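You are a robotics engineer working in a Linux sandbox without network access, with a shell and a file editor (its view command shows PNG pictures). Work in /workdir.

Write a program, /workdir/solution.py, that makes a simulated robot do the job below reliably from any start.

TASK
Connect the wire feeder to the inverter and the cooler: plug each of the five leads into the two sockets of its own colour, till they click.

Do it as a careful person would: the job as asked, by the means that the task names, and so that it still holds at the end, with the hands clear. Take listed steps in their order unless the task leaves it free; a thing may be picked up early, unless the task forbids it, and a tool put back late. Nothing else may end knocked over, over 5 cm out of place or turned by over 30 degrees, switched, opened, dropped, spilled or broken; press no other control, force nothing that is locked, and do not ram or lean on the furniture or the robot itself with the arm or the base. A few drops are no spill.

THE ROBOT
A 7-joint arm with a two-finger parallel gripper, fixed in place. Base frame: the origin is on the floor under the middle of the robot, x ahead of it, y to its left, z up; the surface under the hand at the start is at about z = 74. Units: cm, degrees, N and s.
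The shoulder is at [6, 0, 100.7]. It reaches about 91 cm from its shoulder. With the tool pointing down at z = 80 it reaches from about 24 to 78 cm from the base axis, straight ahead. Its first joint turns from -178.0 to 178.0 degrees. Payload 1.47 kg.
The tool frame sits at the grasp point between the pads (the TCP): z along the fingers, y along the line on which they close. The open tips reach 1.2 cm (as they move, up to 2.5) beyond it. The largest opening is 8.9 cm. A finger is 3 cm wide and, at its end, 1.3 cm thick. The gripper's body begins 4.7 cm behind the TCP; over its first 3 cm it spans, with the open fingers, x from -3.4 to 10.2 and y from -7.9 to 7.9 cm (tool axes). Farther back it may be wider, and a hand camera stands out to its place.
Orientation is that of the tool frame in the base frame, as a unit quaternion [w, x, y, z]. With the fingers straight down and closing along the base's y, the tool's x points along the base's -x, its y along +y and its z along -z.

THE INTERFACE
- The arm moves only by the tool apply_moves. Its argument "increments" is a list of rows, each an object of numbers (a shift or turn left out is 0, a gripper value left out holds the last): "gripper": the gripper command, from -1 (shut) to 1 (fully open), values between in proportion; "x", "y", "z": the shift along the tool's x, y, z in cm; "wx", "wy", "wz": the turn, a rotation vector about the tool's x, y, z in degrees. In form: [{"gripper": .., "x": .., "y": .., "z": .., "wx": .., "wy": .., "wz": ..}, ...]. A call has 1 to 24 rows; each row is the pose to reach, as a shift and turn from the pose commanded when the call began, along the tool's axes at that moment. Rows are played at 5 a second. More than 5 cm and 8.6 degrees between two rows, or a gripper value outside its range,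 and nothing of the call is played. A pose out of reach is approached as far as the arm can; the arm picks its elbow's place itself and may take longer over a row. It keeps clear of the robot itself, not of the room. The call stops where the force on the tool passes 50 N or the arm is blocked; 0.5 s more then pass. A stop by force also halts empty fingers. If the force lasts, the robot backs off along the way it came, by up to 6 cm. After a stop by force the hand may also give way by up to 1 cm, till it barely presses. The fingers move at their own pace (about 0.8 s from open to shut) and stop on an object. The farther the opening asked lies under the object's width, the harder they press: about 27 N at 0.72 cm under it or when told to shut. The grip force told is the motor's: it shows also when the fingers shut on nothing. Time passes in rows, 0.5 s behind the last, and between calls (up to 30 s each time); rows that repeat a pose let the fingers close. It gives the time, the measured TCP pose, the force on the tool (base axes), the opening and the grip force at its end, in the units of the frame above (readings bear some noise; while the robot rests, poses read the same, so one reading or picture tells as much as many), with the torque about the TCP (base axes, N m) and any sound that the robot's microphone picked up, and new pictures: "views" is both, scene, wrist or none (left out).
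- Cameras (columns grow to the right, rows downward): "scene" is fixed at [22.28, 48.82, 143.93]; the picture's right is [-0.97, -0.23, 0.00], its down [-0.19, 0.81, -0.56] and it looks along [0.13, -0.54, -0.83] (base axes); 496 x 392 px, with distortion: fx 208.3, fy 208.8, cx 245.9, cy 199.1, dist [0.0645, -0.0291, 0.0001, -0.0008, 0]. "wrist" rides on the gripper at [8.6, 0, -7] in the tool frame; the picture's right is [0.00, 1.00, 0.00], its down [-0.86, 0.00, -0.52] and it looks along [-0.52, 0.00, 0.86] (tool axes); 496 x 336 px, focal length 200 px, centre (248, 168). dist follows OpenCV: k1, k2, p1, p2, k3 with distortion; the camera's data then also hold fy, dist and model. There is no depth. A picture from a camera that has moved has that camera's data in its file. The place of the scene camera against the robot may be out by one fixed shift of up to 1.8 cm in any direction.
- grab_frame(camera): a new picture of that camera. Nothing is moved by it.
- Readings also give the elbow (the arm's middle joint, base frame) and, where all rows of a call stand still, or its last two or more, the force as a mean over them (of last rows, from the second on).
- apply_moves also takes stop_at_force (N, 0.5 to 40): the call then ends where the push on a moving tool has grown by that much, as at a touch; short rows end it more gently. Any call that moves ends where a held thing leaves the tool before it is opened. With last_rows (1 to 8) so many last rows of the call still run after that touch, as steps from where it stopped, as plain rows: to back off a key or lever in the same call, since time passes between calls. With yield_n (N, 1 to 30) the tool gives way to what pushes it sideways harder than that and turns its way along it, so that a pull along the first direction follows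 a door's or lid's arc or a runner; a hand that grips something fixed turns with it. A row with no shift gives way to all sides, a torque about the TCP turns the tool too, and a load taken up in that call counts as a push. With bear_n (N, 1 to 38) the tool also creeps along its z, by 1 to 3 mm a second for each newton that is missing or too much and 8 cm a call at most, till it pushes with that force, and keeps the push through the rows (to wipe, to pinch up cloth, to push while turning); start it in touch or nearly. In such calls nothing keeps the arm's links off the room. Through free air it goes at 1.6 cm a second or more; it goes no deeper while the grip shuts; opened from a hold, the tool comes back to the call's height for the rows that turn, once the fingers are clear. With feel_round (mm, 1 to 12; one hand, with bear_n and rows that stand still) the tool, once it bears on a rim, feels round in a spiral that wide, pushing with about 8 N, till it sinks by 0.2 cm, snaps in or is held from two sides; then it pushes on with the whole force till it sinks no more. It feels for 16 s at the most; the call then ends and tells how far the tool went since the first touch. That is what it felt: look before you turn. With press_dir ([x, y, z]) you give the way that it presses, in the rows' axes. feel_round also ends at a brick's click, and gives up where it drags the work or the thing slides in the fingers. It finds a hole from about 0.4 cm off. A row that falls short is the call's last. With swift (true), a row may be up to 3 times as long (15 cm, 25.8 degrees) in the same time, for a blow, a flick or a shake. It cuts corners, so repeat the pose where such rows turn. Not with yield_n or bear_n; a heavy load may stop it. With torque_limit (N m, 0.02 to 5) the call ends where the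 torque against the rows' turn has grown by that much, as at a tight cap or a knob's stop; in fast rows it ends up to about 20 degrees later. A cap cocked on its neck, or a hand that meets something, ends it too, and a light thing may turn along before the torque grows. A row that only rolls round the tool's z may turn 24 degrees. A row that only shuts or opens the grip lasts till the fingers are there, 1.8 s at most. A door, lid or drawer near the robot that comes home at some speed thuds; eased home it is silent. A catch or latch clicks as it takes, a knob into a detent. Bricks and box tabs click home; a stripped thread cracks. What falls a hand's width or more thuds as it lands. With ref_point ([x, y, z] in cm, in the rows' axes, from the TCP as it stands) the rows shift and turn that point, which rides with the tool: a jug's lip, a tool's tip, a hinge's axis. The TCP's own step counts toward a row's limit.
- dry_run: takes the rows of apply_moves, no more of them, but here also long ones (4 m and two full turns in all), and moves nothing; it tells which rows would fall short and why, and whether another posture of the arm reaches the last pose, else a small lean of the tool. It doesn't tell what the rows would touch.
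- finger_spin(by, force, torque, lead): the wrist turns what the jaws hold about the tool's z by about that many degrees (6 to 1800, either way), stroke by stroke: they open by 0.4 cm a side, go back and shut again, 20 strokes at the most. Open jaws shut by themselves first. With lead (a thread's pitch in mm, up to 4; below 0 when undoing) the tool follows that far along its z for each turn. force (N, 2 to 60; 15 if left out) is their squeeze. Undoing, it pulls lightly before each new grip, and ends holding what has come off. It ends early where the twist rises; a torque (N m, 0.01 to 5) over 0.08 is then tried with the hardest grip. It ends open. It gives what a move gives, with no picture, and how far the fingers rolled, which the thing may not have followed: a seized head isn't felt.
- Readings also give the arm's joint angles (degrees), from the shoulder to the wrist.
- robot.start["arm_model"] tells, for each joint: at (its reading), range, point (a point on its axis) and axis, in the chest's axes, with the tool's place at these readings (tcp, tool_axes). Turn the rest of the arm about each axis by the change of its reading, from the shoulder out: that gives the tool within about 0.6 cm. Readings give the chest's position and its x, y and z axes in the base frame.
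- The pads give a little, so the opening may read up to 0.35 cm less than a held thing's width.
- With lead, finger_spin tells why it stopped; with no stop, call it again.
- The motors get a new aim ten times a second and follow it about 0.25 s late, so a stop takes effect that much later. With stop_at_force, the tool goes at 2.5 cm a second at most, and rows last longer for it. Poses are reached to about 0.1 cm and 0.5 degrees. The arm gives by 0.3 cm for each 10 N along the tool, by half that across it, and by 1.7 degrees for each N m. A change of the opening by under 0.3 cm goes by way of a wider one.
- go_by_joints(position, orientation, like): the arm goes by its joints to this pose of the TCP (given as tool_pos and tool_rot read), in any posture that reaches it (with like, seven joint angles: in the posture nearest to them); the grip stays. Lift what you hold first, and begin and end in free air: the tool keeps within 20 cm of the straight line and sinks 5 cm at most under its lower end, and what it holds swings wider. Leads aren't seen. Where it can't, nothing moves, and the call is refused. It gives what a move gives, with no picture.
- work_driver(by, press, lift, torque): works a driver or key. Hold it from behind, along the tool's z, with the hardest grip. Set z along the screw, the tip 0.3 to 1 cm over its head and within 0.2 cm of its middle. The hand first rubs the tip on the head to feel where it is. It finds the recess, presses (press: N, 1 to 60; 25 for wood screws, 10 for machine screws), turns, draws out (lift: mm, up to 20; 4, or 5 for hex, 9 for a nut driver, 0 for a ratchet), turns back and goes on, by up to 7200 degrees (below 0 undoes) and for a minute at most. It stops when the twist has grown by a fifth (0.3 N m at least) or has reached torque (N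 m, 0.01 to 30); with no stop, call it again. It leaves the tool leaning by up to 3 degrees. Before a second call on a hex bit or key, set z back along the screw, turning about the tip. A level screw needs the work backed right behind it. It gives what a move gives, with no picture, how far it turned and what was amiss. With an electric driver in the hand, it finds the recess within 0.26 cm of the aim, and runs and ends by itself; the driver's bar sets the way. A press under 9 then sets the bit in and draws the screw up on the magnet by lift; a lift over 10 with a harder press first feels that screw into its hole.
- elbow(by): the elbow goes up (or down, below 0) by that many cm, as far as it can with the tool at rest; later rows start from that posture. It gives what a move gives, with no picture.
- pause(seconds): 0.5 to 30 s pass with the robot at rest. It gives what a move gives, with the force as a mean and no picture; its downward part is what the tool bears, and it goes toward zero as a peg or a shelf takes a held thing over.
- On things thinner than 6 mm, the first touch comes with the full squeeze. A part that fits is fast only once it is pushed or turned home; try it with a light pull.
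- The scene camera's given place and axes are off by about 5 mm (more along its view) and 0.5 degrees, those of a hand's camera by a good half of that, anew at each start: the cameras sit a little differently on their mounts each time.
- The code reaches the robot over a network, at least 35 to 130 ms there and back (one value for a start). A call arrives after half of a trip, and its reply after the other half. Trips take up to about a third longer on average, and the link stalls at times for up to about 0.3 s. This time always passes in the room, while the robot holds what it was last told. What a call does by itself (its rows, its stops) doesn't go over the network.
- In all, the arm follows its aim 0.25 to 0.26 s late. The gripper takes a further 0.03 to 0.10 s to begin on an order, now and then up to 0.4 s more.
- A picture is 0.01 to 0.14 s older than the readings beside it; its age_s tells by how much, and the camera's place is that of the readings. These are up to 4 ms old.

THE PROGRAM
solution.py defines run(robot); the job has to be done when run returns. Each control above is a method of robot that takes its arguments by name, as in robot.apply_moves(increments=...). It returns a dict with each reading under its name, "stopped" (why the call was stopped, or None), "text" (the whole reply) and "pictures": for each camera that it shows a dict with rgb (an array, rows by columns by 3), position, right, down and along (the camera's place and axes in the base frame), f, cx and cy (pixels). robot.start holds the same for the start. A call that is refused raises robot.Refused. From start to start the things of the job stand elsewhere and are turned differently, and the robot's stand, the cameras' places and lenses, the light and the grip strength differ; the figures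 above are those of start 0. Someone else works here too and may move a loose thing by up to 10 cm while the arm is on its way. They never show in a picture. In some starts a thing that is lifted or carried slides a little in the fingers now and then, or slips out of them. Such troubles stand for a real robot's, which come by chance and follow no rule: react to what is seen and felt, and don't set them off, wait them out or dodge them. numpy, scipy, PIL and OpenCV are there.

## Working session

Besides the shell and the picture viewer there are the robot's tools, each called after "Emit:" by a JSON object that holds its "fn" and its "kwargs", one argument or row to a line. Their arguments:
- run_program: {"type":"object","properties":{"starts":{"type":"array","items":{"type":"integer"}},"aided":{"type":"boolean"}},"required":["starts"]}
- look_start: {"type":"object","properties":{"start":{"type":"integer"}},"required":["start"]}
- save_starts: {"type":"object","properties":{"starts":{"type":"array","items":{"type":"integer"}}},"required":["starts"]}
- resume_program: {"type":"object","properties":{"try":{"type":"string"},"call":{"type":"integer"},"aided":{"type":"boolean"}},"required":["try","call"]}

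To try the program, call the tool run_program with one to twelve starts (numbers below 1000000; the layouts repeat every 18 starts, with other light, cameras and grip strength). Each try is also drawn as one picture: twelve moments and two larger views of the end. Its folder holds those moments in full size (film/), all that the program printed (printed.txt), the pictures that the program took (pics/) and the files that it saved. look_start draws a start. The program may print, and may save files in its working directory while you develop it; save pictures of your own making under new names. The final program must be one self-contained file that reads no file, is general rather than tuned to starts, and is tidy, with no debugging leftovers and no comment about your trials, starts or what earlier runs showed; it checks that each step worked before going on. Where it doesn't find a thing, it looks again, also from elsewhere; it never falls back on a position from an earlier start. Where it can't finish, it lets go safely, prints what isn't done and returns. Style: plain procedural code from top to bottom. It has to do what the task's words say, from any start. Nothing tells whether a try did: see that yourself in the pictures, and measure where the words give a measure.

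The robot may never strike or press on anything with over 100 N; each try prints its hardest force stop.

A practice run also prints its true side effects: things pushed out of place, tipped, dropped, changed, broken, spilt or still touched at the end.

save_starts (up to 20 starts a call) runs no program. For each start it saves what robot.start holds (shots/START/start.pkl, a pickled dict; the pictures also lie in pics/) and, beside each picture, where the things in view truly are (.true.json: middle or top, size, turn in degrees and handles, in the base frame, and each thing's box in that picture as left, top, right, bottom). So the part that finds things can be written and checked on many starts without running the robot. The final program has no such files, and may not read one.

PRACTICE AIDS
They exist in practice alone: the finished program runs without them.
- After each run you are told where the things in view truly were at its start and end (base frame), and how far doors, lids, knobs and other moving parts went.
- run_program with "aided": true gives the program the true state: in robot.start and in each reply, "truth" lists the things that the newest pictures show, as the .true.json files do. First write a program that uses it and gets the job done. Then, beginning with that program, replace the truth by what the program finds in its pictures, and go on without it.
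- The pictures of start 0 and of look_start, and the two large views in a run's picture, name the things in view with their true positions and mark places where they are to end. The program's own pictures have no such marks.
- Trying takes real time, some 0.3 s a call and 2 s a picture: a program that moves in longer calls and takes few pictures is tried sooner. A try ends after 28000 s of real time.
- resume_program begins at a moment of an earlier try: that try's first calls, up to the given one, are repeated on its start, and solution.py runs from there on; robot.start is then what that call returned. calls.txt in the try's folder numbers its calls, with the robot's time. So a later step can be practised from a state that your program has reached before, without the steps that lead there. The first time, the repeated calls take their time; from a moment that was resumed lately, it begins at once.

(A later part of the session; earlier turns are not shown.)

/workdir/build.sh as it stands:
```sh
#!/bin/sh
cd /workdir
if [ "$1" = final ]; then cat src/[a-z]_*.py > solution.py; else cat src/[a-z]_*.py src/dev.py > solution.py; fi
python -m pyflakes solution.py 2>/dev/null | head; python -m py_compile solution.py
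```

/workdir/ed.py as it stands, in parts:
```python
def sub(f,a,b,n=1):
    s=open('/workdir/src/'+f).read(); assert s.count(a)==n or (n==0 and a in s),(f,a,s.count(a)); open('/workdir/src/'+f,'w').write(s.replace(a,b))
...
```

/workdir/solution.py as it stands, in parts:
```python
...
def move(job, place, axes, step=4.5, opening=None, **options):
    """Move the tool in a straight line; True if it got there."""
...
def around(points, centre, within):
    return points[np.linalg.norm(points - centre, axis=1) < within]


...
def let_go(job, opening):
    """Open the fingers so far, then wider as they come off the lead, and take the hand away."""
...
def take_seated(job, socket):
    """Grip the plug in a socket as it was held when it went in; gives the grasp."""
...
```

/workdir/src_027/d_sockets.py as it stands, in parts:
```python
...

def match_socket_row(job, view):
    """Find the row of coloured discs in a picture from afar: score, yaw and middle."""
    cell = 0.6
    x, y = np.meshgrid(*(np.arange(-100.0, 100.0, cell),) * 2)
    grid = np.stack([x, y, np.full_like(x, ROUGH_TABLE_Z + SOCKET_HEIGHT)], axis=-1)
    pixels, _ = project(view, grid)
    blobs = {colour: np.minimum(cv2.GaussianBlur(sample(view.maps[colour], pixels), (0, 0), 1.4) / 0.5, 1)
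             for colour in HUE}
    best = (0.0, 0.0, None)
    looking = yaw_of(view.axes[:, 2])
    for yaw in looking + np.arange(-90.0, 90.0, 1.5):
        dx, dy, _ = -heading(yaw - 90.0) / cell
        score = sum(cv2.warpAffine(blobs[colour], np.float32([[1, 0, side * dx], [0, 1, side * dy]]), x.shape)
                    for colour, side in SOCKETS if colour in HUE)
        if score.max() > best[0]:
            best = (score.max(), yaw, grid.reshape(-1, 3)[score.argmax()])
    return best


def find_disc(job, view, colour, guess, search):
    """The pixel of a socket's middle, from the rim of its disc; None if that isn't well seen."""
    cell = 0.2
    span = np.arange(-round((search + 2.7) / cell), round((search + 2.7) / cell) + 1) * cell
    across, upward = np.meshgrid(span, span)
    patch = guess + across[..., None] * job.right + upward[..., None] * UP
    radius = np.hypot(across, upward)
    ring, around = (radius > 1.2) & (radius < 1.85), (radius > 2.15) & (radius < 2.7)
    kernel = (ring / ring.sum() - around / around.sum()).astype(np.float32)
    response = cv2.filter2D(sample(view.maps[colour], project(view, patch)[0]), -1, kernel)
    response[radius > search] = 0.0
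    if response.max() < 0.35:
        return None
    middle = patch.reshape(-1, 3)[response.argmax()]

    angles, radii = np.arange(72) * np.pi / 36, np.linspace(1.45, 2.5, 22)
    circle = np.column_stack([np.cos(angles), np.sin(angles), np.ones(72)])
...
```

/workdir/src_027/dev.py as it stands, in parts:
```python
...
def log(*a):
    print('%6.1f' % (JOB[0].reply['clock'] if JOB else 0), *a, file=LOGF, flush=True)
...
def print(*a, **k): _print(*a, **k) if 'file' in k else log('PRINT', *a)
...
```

```bash
cd /workdir; sed -n 1,290p src/e_leads.py; ./build.sh final; python3 - <<'E'
import ast,re
s=open('/workdir/solution.py').read(); t=ast.parse(s)
names=[n.name for n in t.body if isinstance(n,(ast.FunctionDef,ast.ClassDef))]+[x.id for n in t.body if isinstance(n,ast.Assign) for tt in n.targets for x in ast.walk(tt) if isinstance(x,ast.Name)]
print('unused',[n for n in names if len(re.findall(r'\b'+n+r'\b',s))<2], 'dups',[n for n in set(names) if names.count(n)>1])
print([w for w in ('truth','open(','pickle','start0','trial','debug','TODO') if w in s], len(s.splitlines()))
for n in t.body:
    if isinstance(n,ast.FunctionDef):
        used={x.id for x in ast.walk(n) if isinstance(x,ast.Name) and isinstance(x.ctx,ast.Load)}
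        st={x.id for x in ast.walk(n) if isinstance(x,ast.Name) and isinstance(x.ctx,ast.Store)}|{a.arg for a in n.args.args}
        u=[x for x in st-used if x!='_']
        if u: print(n.name,u)
E
```

```text
# ---------------------------------------------------------------- finding the leads
# Each pixel is labelled as bare ground, as one of the COLOURS (1 to 5), as unsure or as hidden.

BARE, UNSURE, HIDDEN = 0, 6, 7
VOXEL = 0.33


def label_of(colour):
    return COLOURS.index(colour) + 1


def finger_reach(opening):
    """How far the fingertips are beyond the tool point."""
    return 2.5 - 0.6 * (opening / FULL_OPENING) ** 2


def box_corners(xs, ys, zs):
    return np.array([[x, y, z] for x in xs for y in ys for z in zs], float)


def hand_mask(view):
    """The pixels that the hand covers."""
    mask = np.zeros(view.rgb.shape[:2], np.uint8)
    half, tip = view.opening / 2.0, finger_reach(view.opening)
    boxes = [box_corners((-3.4, 2.6), (-8, 8), (-4.7, -4.6))]
    for side in (-1, 1):
        boxes.append(box_corners((-1.7, 1.7), (side * (half - 0.1), side * (half + 1.2)), (-2, tip + 0.1)))
        boxes.append(box_corners((-1.9, 1.9), (side * (half - 0.3), side * (half + 3.2)), (-4.7, tip - 2.6)))
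    for box in boxes:
        pixels, _ = project(view, view.tool_place + box @ view.tool_axes.T)
        cv2.fillConvexPoly(mask, cv2.convexHull(np.round(pixels).astype(np.int32)), 1)
    return mask > 0


def segment(view):
    """Label each pixel by its colour. Near a lead, what may be a glint or a shadow is left open."""
    maps = np.array([view.maps[colour] for colour in HUE])
    labels = np.where(view.shade < 0.42, label_of("black"), BARE).astype(np.uint8)
    coloured = maps.sum(axis=0) > 0.5
    labels[coloured] = np.array([label_of(colour) for colour in HUE])[maps.argmax(axis=0)[coloured]]
    disc = cv2.getStructuringElement(cv2.MORPH_ELLIPSE, (19, 19))
    near_black = cv2.dilate((labels == label_of("black")).astype(np.uint8), disc) > 0
    enclosed = cv2.morphologyEx((labels != BARE).astype(np.uint8), cv2.MORPH_CLOSE, disc) > 0
    dim = (view.shade < 0.6) | (enclosed & (view.image.max(axis=2) < 0.75))
    labels[(labels == BARE) & ((near_black & dim) | (enclosed & (view.saturation > 0.14)))] = UNSURE
    specks = cv2.morphologyEx((labels == BARE).astype(np.uint8), cv2.MORPH_TOPHAT, np.ones((3, 3), np.uint8)) > 0
    labels[specks & near_black] = UNSURE
    return labels


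def label_view(job, view):
    """Label the pixels, leaving out the hand, the print on the fronts and the dark floor."""
    rows, columns = np.indices(view.rgb.shape[:2])
    rays = np.dstack([(np.dstack([columns, rows]) - view.centre) / view.focal, np.ones(rows.shape)])
    rays = rays @ view.axes.T
    side, out, height = bench_coords(job, view.place)
    to_table = height / np.maximum(-rays[..., 2], 1e-3)
    to_front = out / np.maximum(rays @ job.inward, 1e-3)
    side, out, height = bench_coords(job, view.place + rays * np.minimum(to_table, to_front)[..., None])
    view.plain = np.pad(np.where(hand_mask(view), HIDDEN, segment(view)), 1, constant_values=HIDDEN)
    labels = view.plain[1:-1, 1:-1].astype(np.uint8)
    off_table = (out < 0.25) | (out > job.table_depth - 0.4) | (side > job.table_end - 0.4)
    labels[off_table & np.isin(labels, (label_of("black"), UNSURE))] = HIDDEN
    labels[(out > 0.25) & off_table & (labels == BARE)] = HIDDEN
    for place in bench_coords(job, job.sockets)[0]:
        labels[(out < 0.01) & (np.hypot(side - place, height - SOCKET_HEIGHT) < DISC_RADIUS + 0.25)] = HIDDEN
    view.labels = np.pad(labels, 1, constant_values=HIDDEN)
    view.solid = cv2.distanceTransform((view.labels != BARE).astype(np.uint8), cv2.DIST_L2, 3)
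    view.solid[view.labels == HIDDEN] = 99.0


def pixel_index(view, points):
    """Where points fall in the padded label picture, as flat indices, and their depths."""
    pixels, depth = project(view, points)
    height, width = view.labels.shape
    column = np.clip(pixels[..., 0] + 1.5, 0, width - 1).astype(np.int32)
    row = np.clip(pixels[..., 1] + 1.5, 0, height - 1).astype(np.int32)
    return row * width + column, depth


def measure_table(job, views):
    """Find the table's front edge and its right end, where the bright top stops."""
    def edge(steps, points):
        bright = np.max([sample(view.image.max(axis=2), project(view, points)[0]) for view in views], axis=0)
        return steps[np.flatnonzero(np.r_[np.median(bright, axis=1)[1:], 0.0] < 0.45)[0]]

    steps = np.arange(25.0, 55.0, 0.25)
    job.table_end = edge(steps, bench_point(job, steps[:, None], np.arange(4.0, 24.0), 0.0))
    job.table_depth = edge(steps, bench_point(job, np.arange(-25.0, 20.0), steps[:, None], 0.0))


def carve(job, views, sides, outs):
    """The small cubes over a part of the table that no picture sees through.

    Gives their places, their colours' labels, and the radius of the ball that fits round each
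    in all pictures but one, since a glint may look like bare ground.
    """
    grid = np.meshgrid(np.arange(*sides, VOXEL), np.arange(max(outs[0], 0.4), outs[1], VOXEL),
                       np.arange(0.4, 8.0, VOXEL), indexing="ij")
    points = bench_point(job, *(axis.ravel() for axis in grid))
    votes, room = np.zeros((len(points), HIDDEN + 1), np.int8), np.full((len(points), 2), 9.0)
    cross = cv2.getStructuringElement(cv2.MORPH_CROSS, (3, 3))
    for view in views:
        grown = np.where(view.labels == BARE, cv2.dilate(view.labels, cross), view.labels)
        index, depth = pixel_index(view, points)
        seen = grown.ravel()[index]
        kept = seen != BARE
        points, votes = points[kept], votes[kept]
        votes[np.arange(len(points)), seen[kept]] += 1
        room = np.sort(np.column_stack([room[kept], (view.solid.ravel()[index] * depth / view.focal)[kept]]))[:, :2]
    colours = votes[:, 1:UNSURE]
    kept = (colours.max(axis=1) >= 2) & (3 * colours.max(axis=1) >= votes[:, 1:HIDDEN].sum(axis=1))
    sure = (room[:, 0] > 0) & (colours.sum(axis=1) >= 3 * votes[:, UNSURE])
    return SimpleNamespace(points=points[kept], votes=votes[kept], room=room[kept, 1], sure=sure[kept],
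                           labels=colours[kept].argmax(axis=1) + 1)


def evidence(colour, own, other, bare, unsure=0.0):
    """A table of scores by label."""
    table = np.full(HIDDEN + 1, float(other))
    table[[BARE, UNSURE, HIDDEN, label_of(colour)]] = bare, unsure, 0.0, own
    return table


def plug_scores(views, colour, centres, directions):
    """How well plugs at these poses fit the pictures: about 1 for a plug that is seen whole."""
    radius = PLUG_RADIUS[colour]
    body = evidence(colour, 1.0, 0.15, -2.0, 0.3 if colour == "black" else -0.3) / 24.0
    beside = evidence(colour, -1.0, 0.0, 0.0) / 24.0
    cable = evidence(colour, 1.0, 0.2, -1.0) / 20.0
    pin = evidence(colour, -1.0, 0.0, 0.0) / 20.0
    if colour != "yellow":
        pin[label_of("yellow")] = (2.0 if colour == "black" else 1.0) / 20.0
    probes = [(t, w * radius, body) for t in (-1.55, -0.8, 0.0, 0.8, 1.55) for w in (-0.8, -0.3, 0.3, 0.8)]
    probes += [(t, w * (radius + 0.35), beside) for t in (-1.4, -0.5, 0.5, 1.4) for w in (-1, 1)]
    probes += [(t, w * 0.9 * radius, beside) for t in (-2.9, 2.8) for w in (-1, 1)] + [(3.7, 0.0, beside)]
    probes += [(t, 0.0, cable) for t in (-3.5, -4.1, -4.7)] + [(t, 0.0, pin) for t in (2.3, 2.6, 2.9)]
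    along, across, tables = (np.array(column) for column in zip(*probes))
    total, weight = 0.0, 0.0
    for view in views:
        sideways = unit(np.cross(directions, view.place - centres))
        points = (centres[:, None] + along[:, None] * directions[:, None] + across[:, None] * sideways[:, None])
        seen = view.labels.ravel()[pixel_index(view, points)[0]]
        total = total + tables[np.arange(len(probes)), seen].sum(axis=1)
        weight = weight + (seen[:, :20] != HIDDEN).mean(axis=1)
    return total / np.maximum(weight, 2.0)


def outline(view, colour, centre, direction):
    """Points on a plug's outline as this view sees it, and steps that lead outward from them."""
    radius = 1.03 * PLUG_RADIUS[colour]
    sideways = unit(np.cross(direction, view.place - centre))
    facing = np.cross(sideways, direction)
    offsets, tangents, outward = [], [], []
    for side in (-1, 1):
        for t, r in [(t, radius) for t in np.linspace(-1.5, 1.5, 7)] + [(-3.5, CABLE_RADIUS[colour])]:
            offsets.append(t * direction + side * r * sideways)
            tangents.append(direction)
            outward.append(side * sideways)
    for end in (-1, 1):
        open_face = end * direction @ (view.place - centre - end * HALF_BODY * direction) > 0
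        bulge = -facing if open_face else facing
        whole = not open_face and (colour != "black" or end > 0)
        for angle in np.radians((-50, -25, 0, 25, 50) if whole else (-50, 50)):
            offsets.append(end * HALF_BODY * direction + radius * (np.cos(angle) * bulge + np.sin(angle) * sideways))
            tangents.append(np.cos(angle) * sideways - np.sin(angle) * bulge)
            outward.append(end * direction)
    return np.array(offsets), np.array(tangents), np.array(outward)


def find_edges(view, colour, pixels, normals, span):
    """How far along each normal the plug's colour ends most sharply, and whether it does."""
    inside = view.image.max(axis=2) if colour == "black" else 1.3 - view.maps[colour]
    steps = span[:, None] * np.linspace(-1.0, 1.0, 31)
    before, after = (sample(inside, pixels[:, None] + (steps + k)[..., None] * normals[:, None]) for k in (-0.8, 0.8))
    rise = (after - before) / np.sqrt(after + 0.05)
    at = np.arange(len(pixels)), (rise * np.exp(-0.7 * (steps / span[:, None]) ** 2)).argmax(axis=1)
    return steps[at], (rise[at] > 0.1) & (np.abs(steps[at]) < 0.95 * span)


def refine_plug(job, views, colour, centre, direction):
    """Fit a plug's pose to the edges of its body; gives the pose and the share of edges found."""
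    for reach in (0.6, 0.45, 0.3, 0.25):
        across = unit(np.cross(UP, direction))
        lever = np.array([np.cross(direction, across), across])
        rows, gaps, tried = [], [], 0
        for view in views:
            offsets, tangents, outward = outline(view, colour, centre, direction)
            points = centre + offsets
            pixels, depth = project(view, points)
            along = project(view, points + 0.1 * tangents)[0] - pixels
            normals = unit(along[:, ::-1] * (1, -1))
            normals *= np.sign(((project(view, points + 0.1 * outward)[0] - pixels) * normals).sum(1))[:, None]
            gap, found = find_edges(view, colour, pixels, normals, reach * view.focal / depth + 1.0)
            just_inside = view.labels.ravel()[pixel_index(view, points - 0.2 * outward)[0]]
            in_sight = np.isin(just_inside, (BARE, UNSURE, label_of(colour)))
            tried += in_sight.sum()
            found &= in_sight
            moves = np.stack([((project(view, points + 0.01 * e)[0] - pixels) * normals).sum(1) / 0.01
                              for e in np.eye(3)], axis=1)
            turns = (moves @ lever.T) * (offsets @ direction)[:, None]
            rows.append(np.column_stack([moves, turns, view.focal / depth])[found])
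            gaps.append(gap[found])
        rows, gaps = np.vstack(rows), np.concatenate(gaps)
        ends = np.array([-HALF_BODY, HALF_BODY])
        rises = np.column_stack([np.tile(UP, (2, 1)), np.outer(ends, lever[:, 2]), np.zeros(2)])
        sunk = job.origin[2] + PLUG_RADIUS[colour] - centre[2] - ends * direction[2]
        change, on_table = np.zeros(6), np.zeros(2)
        for _ in range(6):
            weights = 1.0 / (1.0 + ((gaps - rows @ change) / (2.5 * reach)) ** 2)
            change = np.linalg.solve(
                (rows.T * weights) @ rows + (rises.T * on_table) @ rises + np.diag([3, 3, 3, 30, 30, 300]),
                (rows.T * weights) @ gaps + (rises.T * on_table) @ sunk)
            on_table = 1e4 * (rises @ change < sunk)
        centre, direction = centre + change[:3], unit(direction + change[3:5] @ lever)
    return centre, direction, (np.abs(gaps - rows @ change) < 1.0).sum() / max(tried, 1)


def trace_cable(job, views, colour, centre, direction):
    """Points along the cable, about 1 cm apart, from the plug's ferrule on."""
    table = evidence(colour, 1.0, 0.3, -1.0)
    floor = job.origin[2] + CABLE_RADIUS[colour]
    point, back = centre - (HALF_BODY + FERRULE_LENGTH) * direction, -direction
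    yaws, pitches = (grid.ravel() for grid in np.meshgrid(np.arange(-27.0, 28.0, 3.0), np.arange(-12.0, 13.0, 3.0)))
    path = [point]
    for _ in range(18):
        ways = heading(yaw_of(back) + yaws, 0.8 * pitch_of(back) + pitches)
        ahead = point + ways[:, None] * np.array([0.7, 1.3, 1.9, 2.5])[:, None]
        ahead[..., 2] = np.maximum(ahead[..., 2], floor)
        score, weight = 0.0, 0.0
        for view in views:
            sideways = 0.7 * CABLE_RADIUS[colour] * unit(np.cross(ways, view.place - point))[:, None]
            seen = view.labels.ravel()[pixel_index(view, np.concatenate([ahead - sideways, ahead + sideways], 1))[0]]
            score, weight = score + table[seen].mean(axis=1), weight + (seen != HIDDEN).mean(axis=1)
        score = score / np.maximum(weight, 1.5) - 0.003 * np.abs(yaws) - 0.006 * np.abs(pitches)
        if score.max() < 0.1:
            break
        step = point + ways[score.argmax()]
        step[2] = max(step[2], floor)
        point, back = step, unit(step - point)
        path.append(point)


def fit_plug(job, views, colour, centre, direction):
    """The plug near this pose, pointing whichever way fits better."""
    centre, direction, fit = refine_plug(job, views, colour, centre, direction)
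    ways = np.array([direction, -direction])
    scores = plug_scores(views, colour, np.array([centre, centre]), ways)
    return SimpleNamespace(colour=colour, centre=centre, direction=ways[scores.argmax()], fit=fit, score=scores.max())


def find_plugs(job, views, hull, colour, count):
    """Up to so many loose plugs of a colour, the plainest first."""
    radius = PLUG_RADIUS[colour]
    side, out, height = bench_coords(job, hull.points)
    likely = ((hull.votes[:, label_of(colour)] >= 1) & (hull.room > 0.6 * radius) & (height > radius - 0.25)
              & (out > 1.0) & ~((height > 3.5) & (out < 4.5)) & (side > -40.0) & (side < job.table_end))
    centres = hull.points[likely][np.argsort(-hull.votes[likely, label_of(colour)] - hull.room[likely])[:2500]]
    if not len(centres):
        return []
    yaws = np.arange(0.0, 360.0, 12.0)
    scores = np.array([plug_scores(views, colour, centres, np.tile(heading(yaw), (len(centres), 1))) for yaw in yaws])
    plugs = []
    for _ in range(20):
        if len(plugs) == count + 3 or scores.max() < 0.15:
            break
        k, n = np.unravel_index(scores.argmax(), scores.shape)
        near = np.flatnonzero(np.linalg.norm(centres - centres[n], axis=1) < 0.8)
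        tries = np.array(list(product(near, yaws[k] + np.array([-6, 0, 6]), (-24, -12, 0, 12, 24))))
        starts, directions = centres[tries[:, 0].astype(int)], heading(tries[:, 1], tries[:, 2])
        best = (plug_scores(views, colour, starts, directions) - 0.002 * np.abs(tries[:, 2])).argmax()
        plug = fit_plug(job, views, colour, starts[best], directions[best])
        scores[np.ix_(np.abs(wrap(yaws - yaws[k])) < 40.0, near)] = -1.0
        seated = any(np.linalg.norm(job.sockets[k] - HALF_BODY * job.inward - plug.centre) < 2.5 for k in job.plugged)
        if plug.score > 0.35 and plug.fit > 0.25 and plug.score + 2.0 * plug.fit > 1.4 and not seated:
            plugs.append(plug)
            offsets = centres - plug.centre
            along = offsets @ plug.direction
            beside = np.linalg.norm(np.cross(offsets, plug.direction), axis=1)
            scores[:, (np.abs(along) < 3.0) & (beside < 1.4 * radius)] = -1.0
    chosen = []
    for plug in sorted(plugs, key=lambda plug: -plug.score - 0.5 * plug.fit):
        if all(np.linalg.norm(plug.centre - other.centre) > 1.7 * radius for other in chosen):
            plug.cable = trace_cable(job, views, colour, plug.centre, plug.direction)
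            chosen.append(plug)
    return chosen[:count]


def standing_out(job, views, socket):
unused ['run'] dups []
[] 1788
match_socket_row ['job']
```

```bash
cd /workdir; cat > tmp/e3.py <<'E'
from ed import *
sub('d_sockets.py','def match_socket_row(job, view):','def match_socket_row(view):')
sub('d_sockets.py','match_socket_row(job, view)','match_socket_row(view)')
sub('d_sockets.py','ring, around = (radius','ring, border = (radius')
sub('d_sockets.py','around / around.sum()','border / border.sum()')
E
PYTHONPATH=.:$PYTHONPATH python3 tmp/e3.py
cat > tmp/exp28.py <<'E'

_next = next_step
DONE = set()
def next_step(job, scene):
    r = _next(job, scene)
    n = len(job.plugged)
    if n in (2, 4, 6) and n not in DONE:
        DONE.add(n); socket = list(job.seats)[-1]
        log('== work LOOSEN', socket)
        g = take_seated(job, socket); p0 = job.place
        for d in np.arange(0.2, 1.6, 0.1):
            move(job, p0 - d * job.inward, job.axes)
            if 'pop' in job.heard: break
        log('pulled', (p0 - job.place) @ job.inward)
        if n > 2: move(job, job.place + 0.35 * job.inward, job.axes)
        log('left at', (p0 - job.place) @ job.inward)
        let_go(job, g.opening)
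    if len(DONE) == 3 and 'pop' not in job.heard and n >= 6: raise job.robot.Refused('enough')
    return r
E
./build.sh; cat tmp/exp28.py >> solution.py; python -m py_compile solution.py
```

```text
(no output)
```

Emit:
{"fn": "run_program", "kwargs": {
  "starts": [6,15],
  "aided": true
}}

```text
start 6: the program ran to its end; ended at 1478 s after 866 calls; force stops 0; side effects: none; picture: runs/028_start6/film.png
truly, at the start (base frame, cm): yellow control lead middle [20.6, 50.9, 74.5]; yellow plug middle [31.0, 56.8, 74.9], turned -75.0 degrees; yellow plug middle [32.6, 51.0, 74.9], turned -75.0 degrees; black power lead middle [27.8, 28.3, 74.6]; black plug middle [32.7, 39.2, 75.1], turned -39.0 degrees; black plug middle [37.4, 35.4, 75.1], turned -39.0 degrees; red water hose middle [40.5, 30.0, 74.5]; red plug middle [44.2, 41.4, 74.8], turned -32.0 degrees; red plug middle [49.3, 38.2, 74.8], turned -32.0 degrees; green gas hose middle [47.9, 20.3, 74.5]; green plug middle [58.2, 26.5, 74.8], turned -73.0 degrees; green plug middle [59.9, 20.8, 74.8], turned -73.0 degrees; blue water hose middle [56.4, 3.1, 74.5]; blue plug middle [61.2, 14.1, 74.8], turned -38.0 degrees; blue plug middle [66.0, 10.4, 74.8], turned -38.0 degrees
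truly, at the end (base frame, cm): yellow control lead middle [9.2, 42.5, 74.4]; yellow plug middle [17.8, 51.0, 74.9], turned -57.0 degrees; yellow plug middle [18.4, 48.5, 74.9], turned -39.0 degrees; black power lead middle [31.3, 48.2, 77.8]; black plug middle [31.7, 62.7, 79.0], turned -42.0 degrees; black plug middle [45.8, 48.7, 79.0], turned -46.0 degrees; red water hose middle [59.2, 19.8, 77.4]; red plug middle [61.4, 33.1, 79.0], turned -44.0 degrees; red plug middle [72.5, 22.0, 78.9], turned -47.0 degrees; green gas hose middle [40.0, 13.1, 74.5]; green plug middle [45.4, 23.3, 74.8], turned -41.0 degrees; green plug middle [47.2, 22.2, 74.8], turned -26.0 degrees; blue water hose middle [55.1, 23.6, 77.7]; blue plug middle [57.6, 37.0, 79.0], turned -43.0 degrees; blue plug middle [68.5, 25.9, 78.9], turned -47.0 degrees

start 15: the program ran to its end; ended at 1141 s after 714 calls; force stops 0; side effects: none; picture: runs/028_start15/film.png
truly, at the start (base frame, cm): yellow control lead middle [35.5, 28.5, 74.5]; yellow plug middle [47.6, 28.2, 74.9], turned -106.0 degrees; yellow plug middle [45.9, 22.4, 74.9], turned -106.0 degrees; black power lead middle [34.7, 5.8, 74.6]; black plug middle [44.5, 12.7, 75.1], turned -70.0 degrees; black plug middle [46.6, 7.1, 75.1], turned -69.0 degrees; red water hose middle [36.7, -8.0, 74.5]; red plug middle [45.5, 0.2, 74.8], turned -62.0 degrees; red plug middle [48.4, -5.1, 74.8], turned -62.0 degrees; green gas hose middle [42.0, -19.2, 74.5]; green plug middle [53.9, -18.3, 74.8], turned -100.0 degrees; green plug middle [52.9, -24.2, 74.8], turned -100.0 degrees; blue water hose middle [37.5, -26.8, 74.5]; blue plug middle [49.2, -29.2, 74.8], turned -116.0 degrees; blue plug middle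 [46.6, -34.6, 74.8], turned -116.0 degrees
truly, at the end (base frame, cm): yellow control lead middle [29.2, 29.6, 74.5]; yellow plug middle [41.5, 29.6, 74.9], turned -101.0 degrees; yellow plug middle [39.8, 27.2, 74.9], turned -85.0 degrees; black power lead middle [46.2, 17.1, 77.5]; black plug middle [56.8, 26.9, 79.0], turned -88.0 degrees; black plug middle [56.8, 7.1, 78.9], turned -93.0 degrees; red water hose middle [31.5, -6.4, 74.5]; red plug middle [42.4, -2.6, 74.8], turned -84.0 degrees; red plug middle [43.0, -4.6, 74.8], turned -68.0 degrees; green gas hose middle [46.2, 5.9, 77.9]; green plug middle [56.8, 15.9, 79.0], turned -88.0 degrees; green plug middle [56.8, -3.9, 78.9], turned -92.0 degrees; blue water hose middle [45.7, -17.4, 77.6]; blue plug middle [56.8, -9.6, 78.9], turned -89.0 degrees; blue plug middle [56.8, -25.2, 79.0], turned -92.0 degrees
```

```bash
cd /workdir; for s in 6 15; do echo == $s; grep -E "LOOSEN|pulled|left at|PRESS|PRINT|pushed|socket [0-9] (True|False) ([3-9]\.|0\.0)" runs/028_start$s/log.txt | awk '/socket [0-9] /{ if ($4=="False" && $5=="0.0") next; if ($4=="True" && $5>0 && $5<3.85) next} {print}' | cut -c1-120; done
```

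```text
== 6
 279.3   pushed True tip err [0.11, 1.22, -0.21]
 361.6 PRINT Going on after a setback: it slipped out of the fingers.
 422.7   pushed True tip err [0.08, 1.0, -0.13]
 435.4 == work LOOSEN 8
 460.4 pulled 1.1879743349794283
 460.4 left at 1.1879743349794283
 485.5   socket 8 True 0.0
 485.5 PRINT A blue plug has come out of its socket.
 547.0   pushed True tip err [0.14, 1.44, -0.26]
 794.8   pushed True tip err [0.07, 1.14, -0.08]
 892.8   pushed True tip err [0.14, 1.03, -0.09]
 905.6 == work LOOSEN 3
 927.7 pulled 1.3152579244313092
 928.5 left at 0.9687296814786106
 963.2   socket 3 True 0.0
 963.2 PRINT A black plug has come out of its socket.
1037.5   pushed True tip err [0.1, 1.21, -0.24]
1133.7   pushed True tip err [0.09, 1.2, -0.19]
1204.2   pushed True tip err [0.04, 1.47, -0.23]
1217.1 == work LOOSEN 7
1235.8 pulled 1.0465267359374326
1236.6 left at 0.9404760360848667
1261.2   socket 7 True 0.0
1261.2 PRINT A red plug has come out of its socket.
1325.4 PRINT Going on after a setback: no grip: the fingers stopped 0.8 cm short and 0.0 cm apart.
1389.2 PRINT Going on after a setback: it slipped out of the fingers.
1462.5   pushed True tip err [0.07, 1.22, -0.16]
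1475.9 PRINT Stopping: enough.
1478.1 PRINT Not plugged in: yellow, green, yellow, green.
== 15
 213.9   pushed True tip err [-0.05, 1.18, -0.2]
 302.3   pushed True tip err [-0.03, 1.14, -0.12]
 314.9 == work LOOSEN 3
 330.5 pulled 0.9300059261867536
 330.5 left at 0.9300059261867536
 365.0   socket 3 True 0.0
 365.0 PRINT A black plug has come out of its socket.
 422.1   pushed True tip err [-0.01, 1.12, -0.14]
 629.0   pushed True tip err [-0.01, 1.06, -0.19]
 704.6 PRINT Going on after a setback: it slipped out of the fingers.
 760.6   pushed True tip err [-0.02, 1.05, -0.26]
 772.9 == work LOOSEN 6
 792.2 pulled 1.0299815109230317
 793.0 left at 0.9899693200310973
 817.9   socket 6 True 4.6
 817.9 PRINT A blue plug has come out of its socket.
 817.9   PRESS 6
 840.5   pushed True tip err [0.0, 0.7, 0.07]
 913.9   pushed True tip err [0.05, 1.03, -0.29]
 993.5   pushed True tip err [0.04, 1.22, -0.24]
1006.3 == work LOOSEN 5
1027.4 pulled 1.210054667434584
1028.2 left at 0.9499998233008091
1059.2   socket 5 True 0.0
1059.2 PRINT A green plug has come out of its socket.
1126.6   pushed True tip err [0.12, 1.12, -0.53]
1139.3 PRINT Stopping: enough.
1141.0 PRINT Not plugged in: yellow, yellow, red, red.
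```

```bash
cd /workdir; ./build.sh final; rm -rf src_029; cp -r src src_029; cp solution.py final_029.py; awk 'length>120' solution.py; grep -nE "truth|pickle|open\(|wrap_fn" solution.py; tail -62 solution.py
```

```text
    if not all_found(27.0) or any(stubborn(job, colour) for colour in scene.plugs):
        scene = look_also(NEAR_STRIP)
    return scene if all_found(np.inf) else look_also(SECOND_LOOK)


def next_step(job, scene):
    """Free a tangled lead, or else deal with one plug; False if no loose plug is in sight."""
    colour = tangled_lead(job, scene)
    if colour:
        untangle(job, scene, colour)
        return True
    task = choose_task(job, scene)
    if task and hopeless(job, task):
        unplug(job, *partner_sockets(job, task.plug))
    elif task:
        job.setbacks[task.plug.colour] += 1
        work_on(job, scene.views, task)
        job.setbacks[task.plug.colour] = max(job.setbacks[task.plug.colour] - 1, 0)
    return bool(task)


def connect_leads(job):
    """Look, take one step, and look again, until all the plugs are seen to be in."""
    idle = 0
    for count in range(MOST_ROUNDS):
        try:
            if len(job.plugged) == len(SOCKETS):
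                press_again(job)
            if "pop" in job.heard or idle or len(job.plugged) == len(SOCKETS):
                check_sockets(job)
                if len(job.plugged) == len(SOCKETS) and "pop" not in job.heard:
                    return
            scene = survey(job, count)
            idle = 0 if next_step(job, scene) else idle + 1
            begun = [socket for socket in sorted(job.plugged) if SOCKETS[socket][0] in begun_leads(job)]
            if idle >= 2 and begun and idle % 5:
                draw_into_view(job, scene.views, begun[idle % len(begun)])
            elif idle >= 2 and begun:
                unplug(job, begun[idle % len(begun)])
        except Trouble as trouble:
            print(f"Going on after a setback: {trouble}.")


def run(robot):
    job = SimpleNamespace(robot=robot, arm=robot.start["arm_model"], chest=np.array(robot.start["chest position"]),
                          mount=np.zeros(6), heard=set(), plugged=set(), knocked=set(), seats={}, failed_grasps=[],
                          setbacks=Counter(), put_off=Counter(), snags=Counter(), hoists=Counter(), undone=Counter(),
                          tried_spots={colour: [] for colour in COLOURS})
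    job.shoulder = job.chest + job.arm["point"][0]
    set_bench(job, ROUGH_TABLE_Z * UP, 0.0)
    take_reading(job, robot.start)
    try:
        find_sockets(job)
        measure_table(job, pictures_from(job, NEAR_STRIP))
        connect_leads(job)
    except (Trouble, robot.Refused) as trouble:
        print(f"Stopping: {trouble}.")
    if job.reply["grip_width"] < FULL_OPENING - 1.0:
        let_go(job, 3.5)
    move(job, *home_pose(job, azimuth(job, job.place), job.wind))
    missing = [SOCKETS[k][0] for k in range(len(SOCKETS)) if k not in job.plugged]
    print("Not plugged in: " + ", ".join(missing) + "." if missing else "All ten plugs clicked in.")
```

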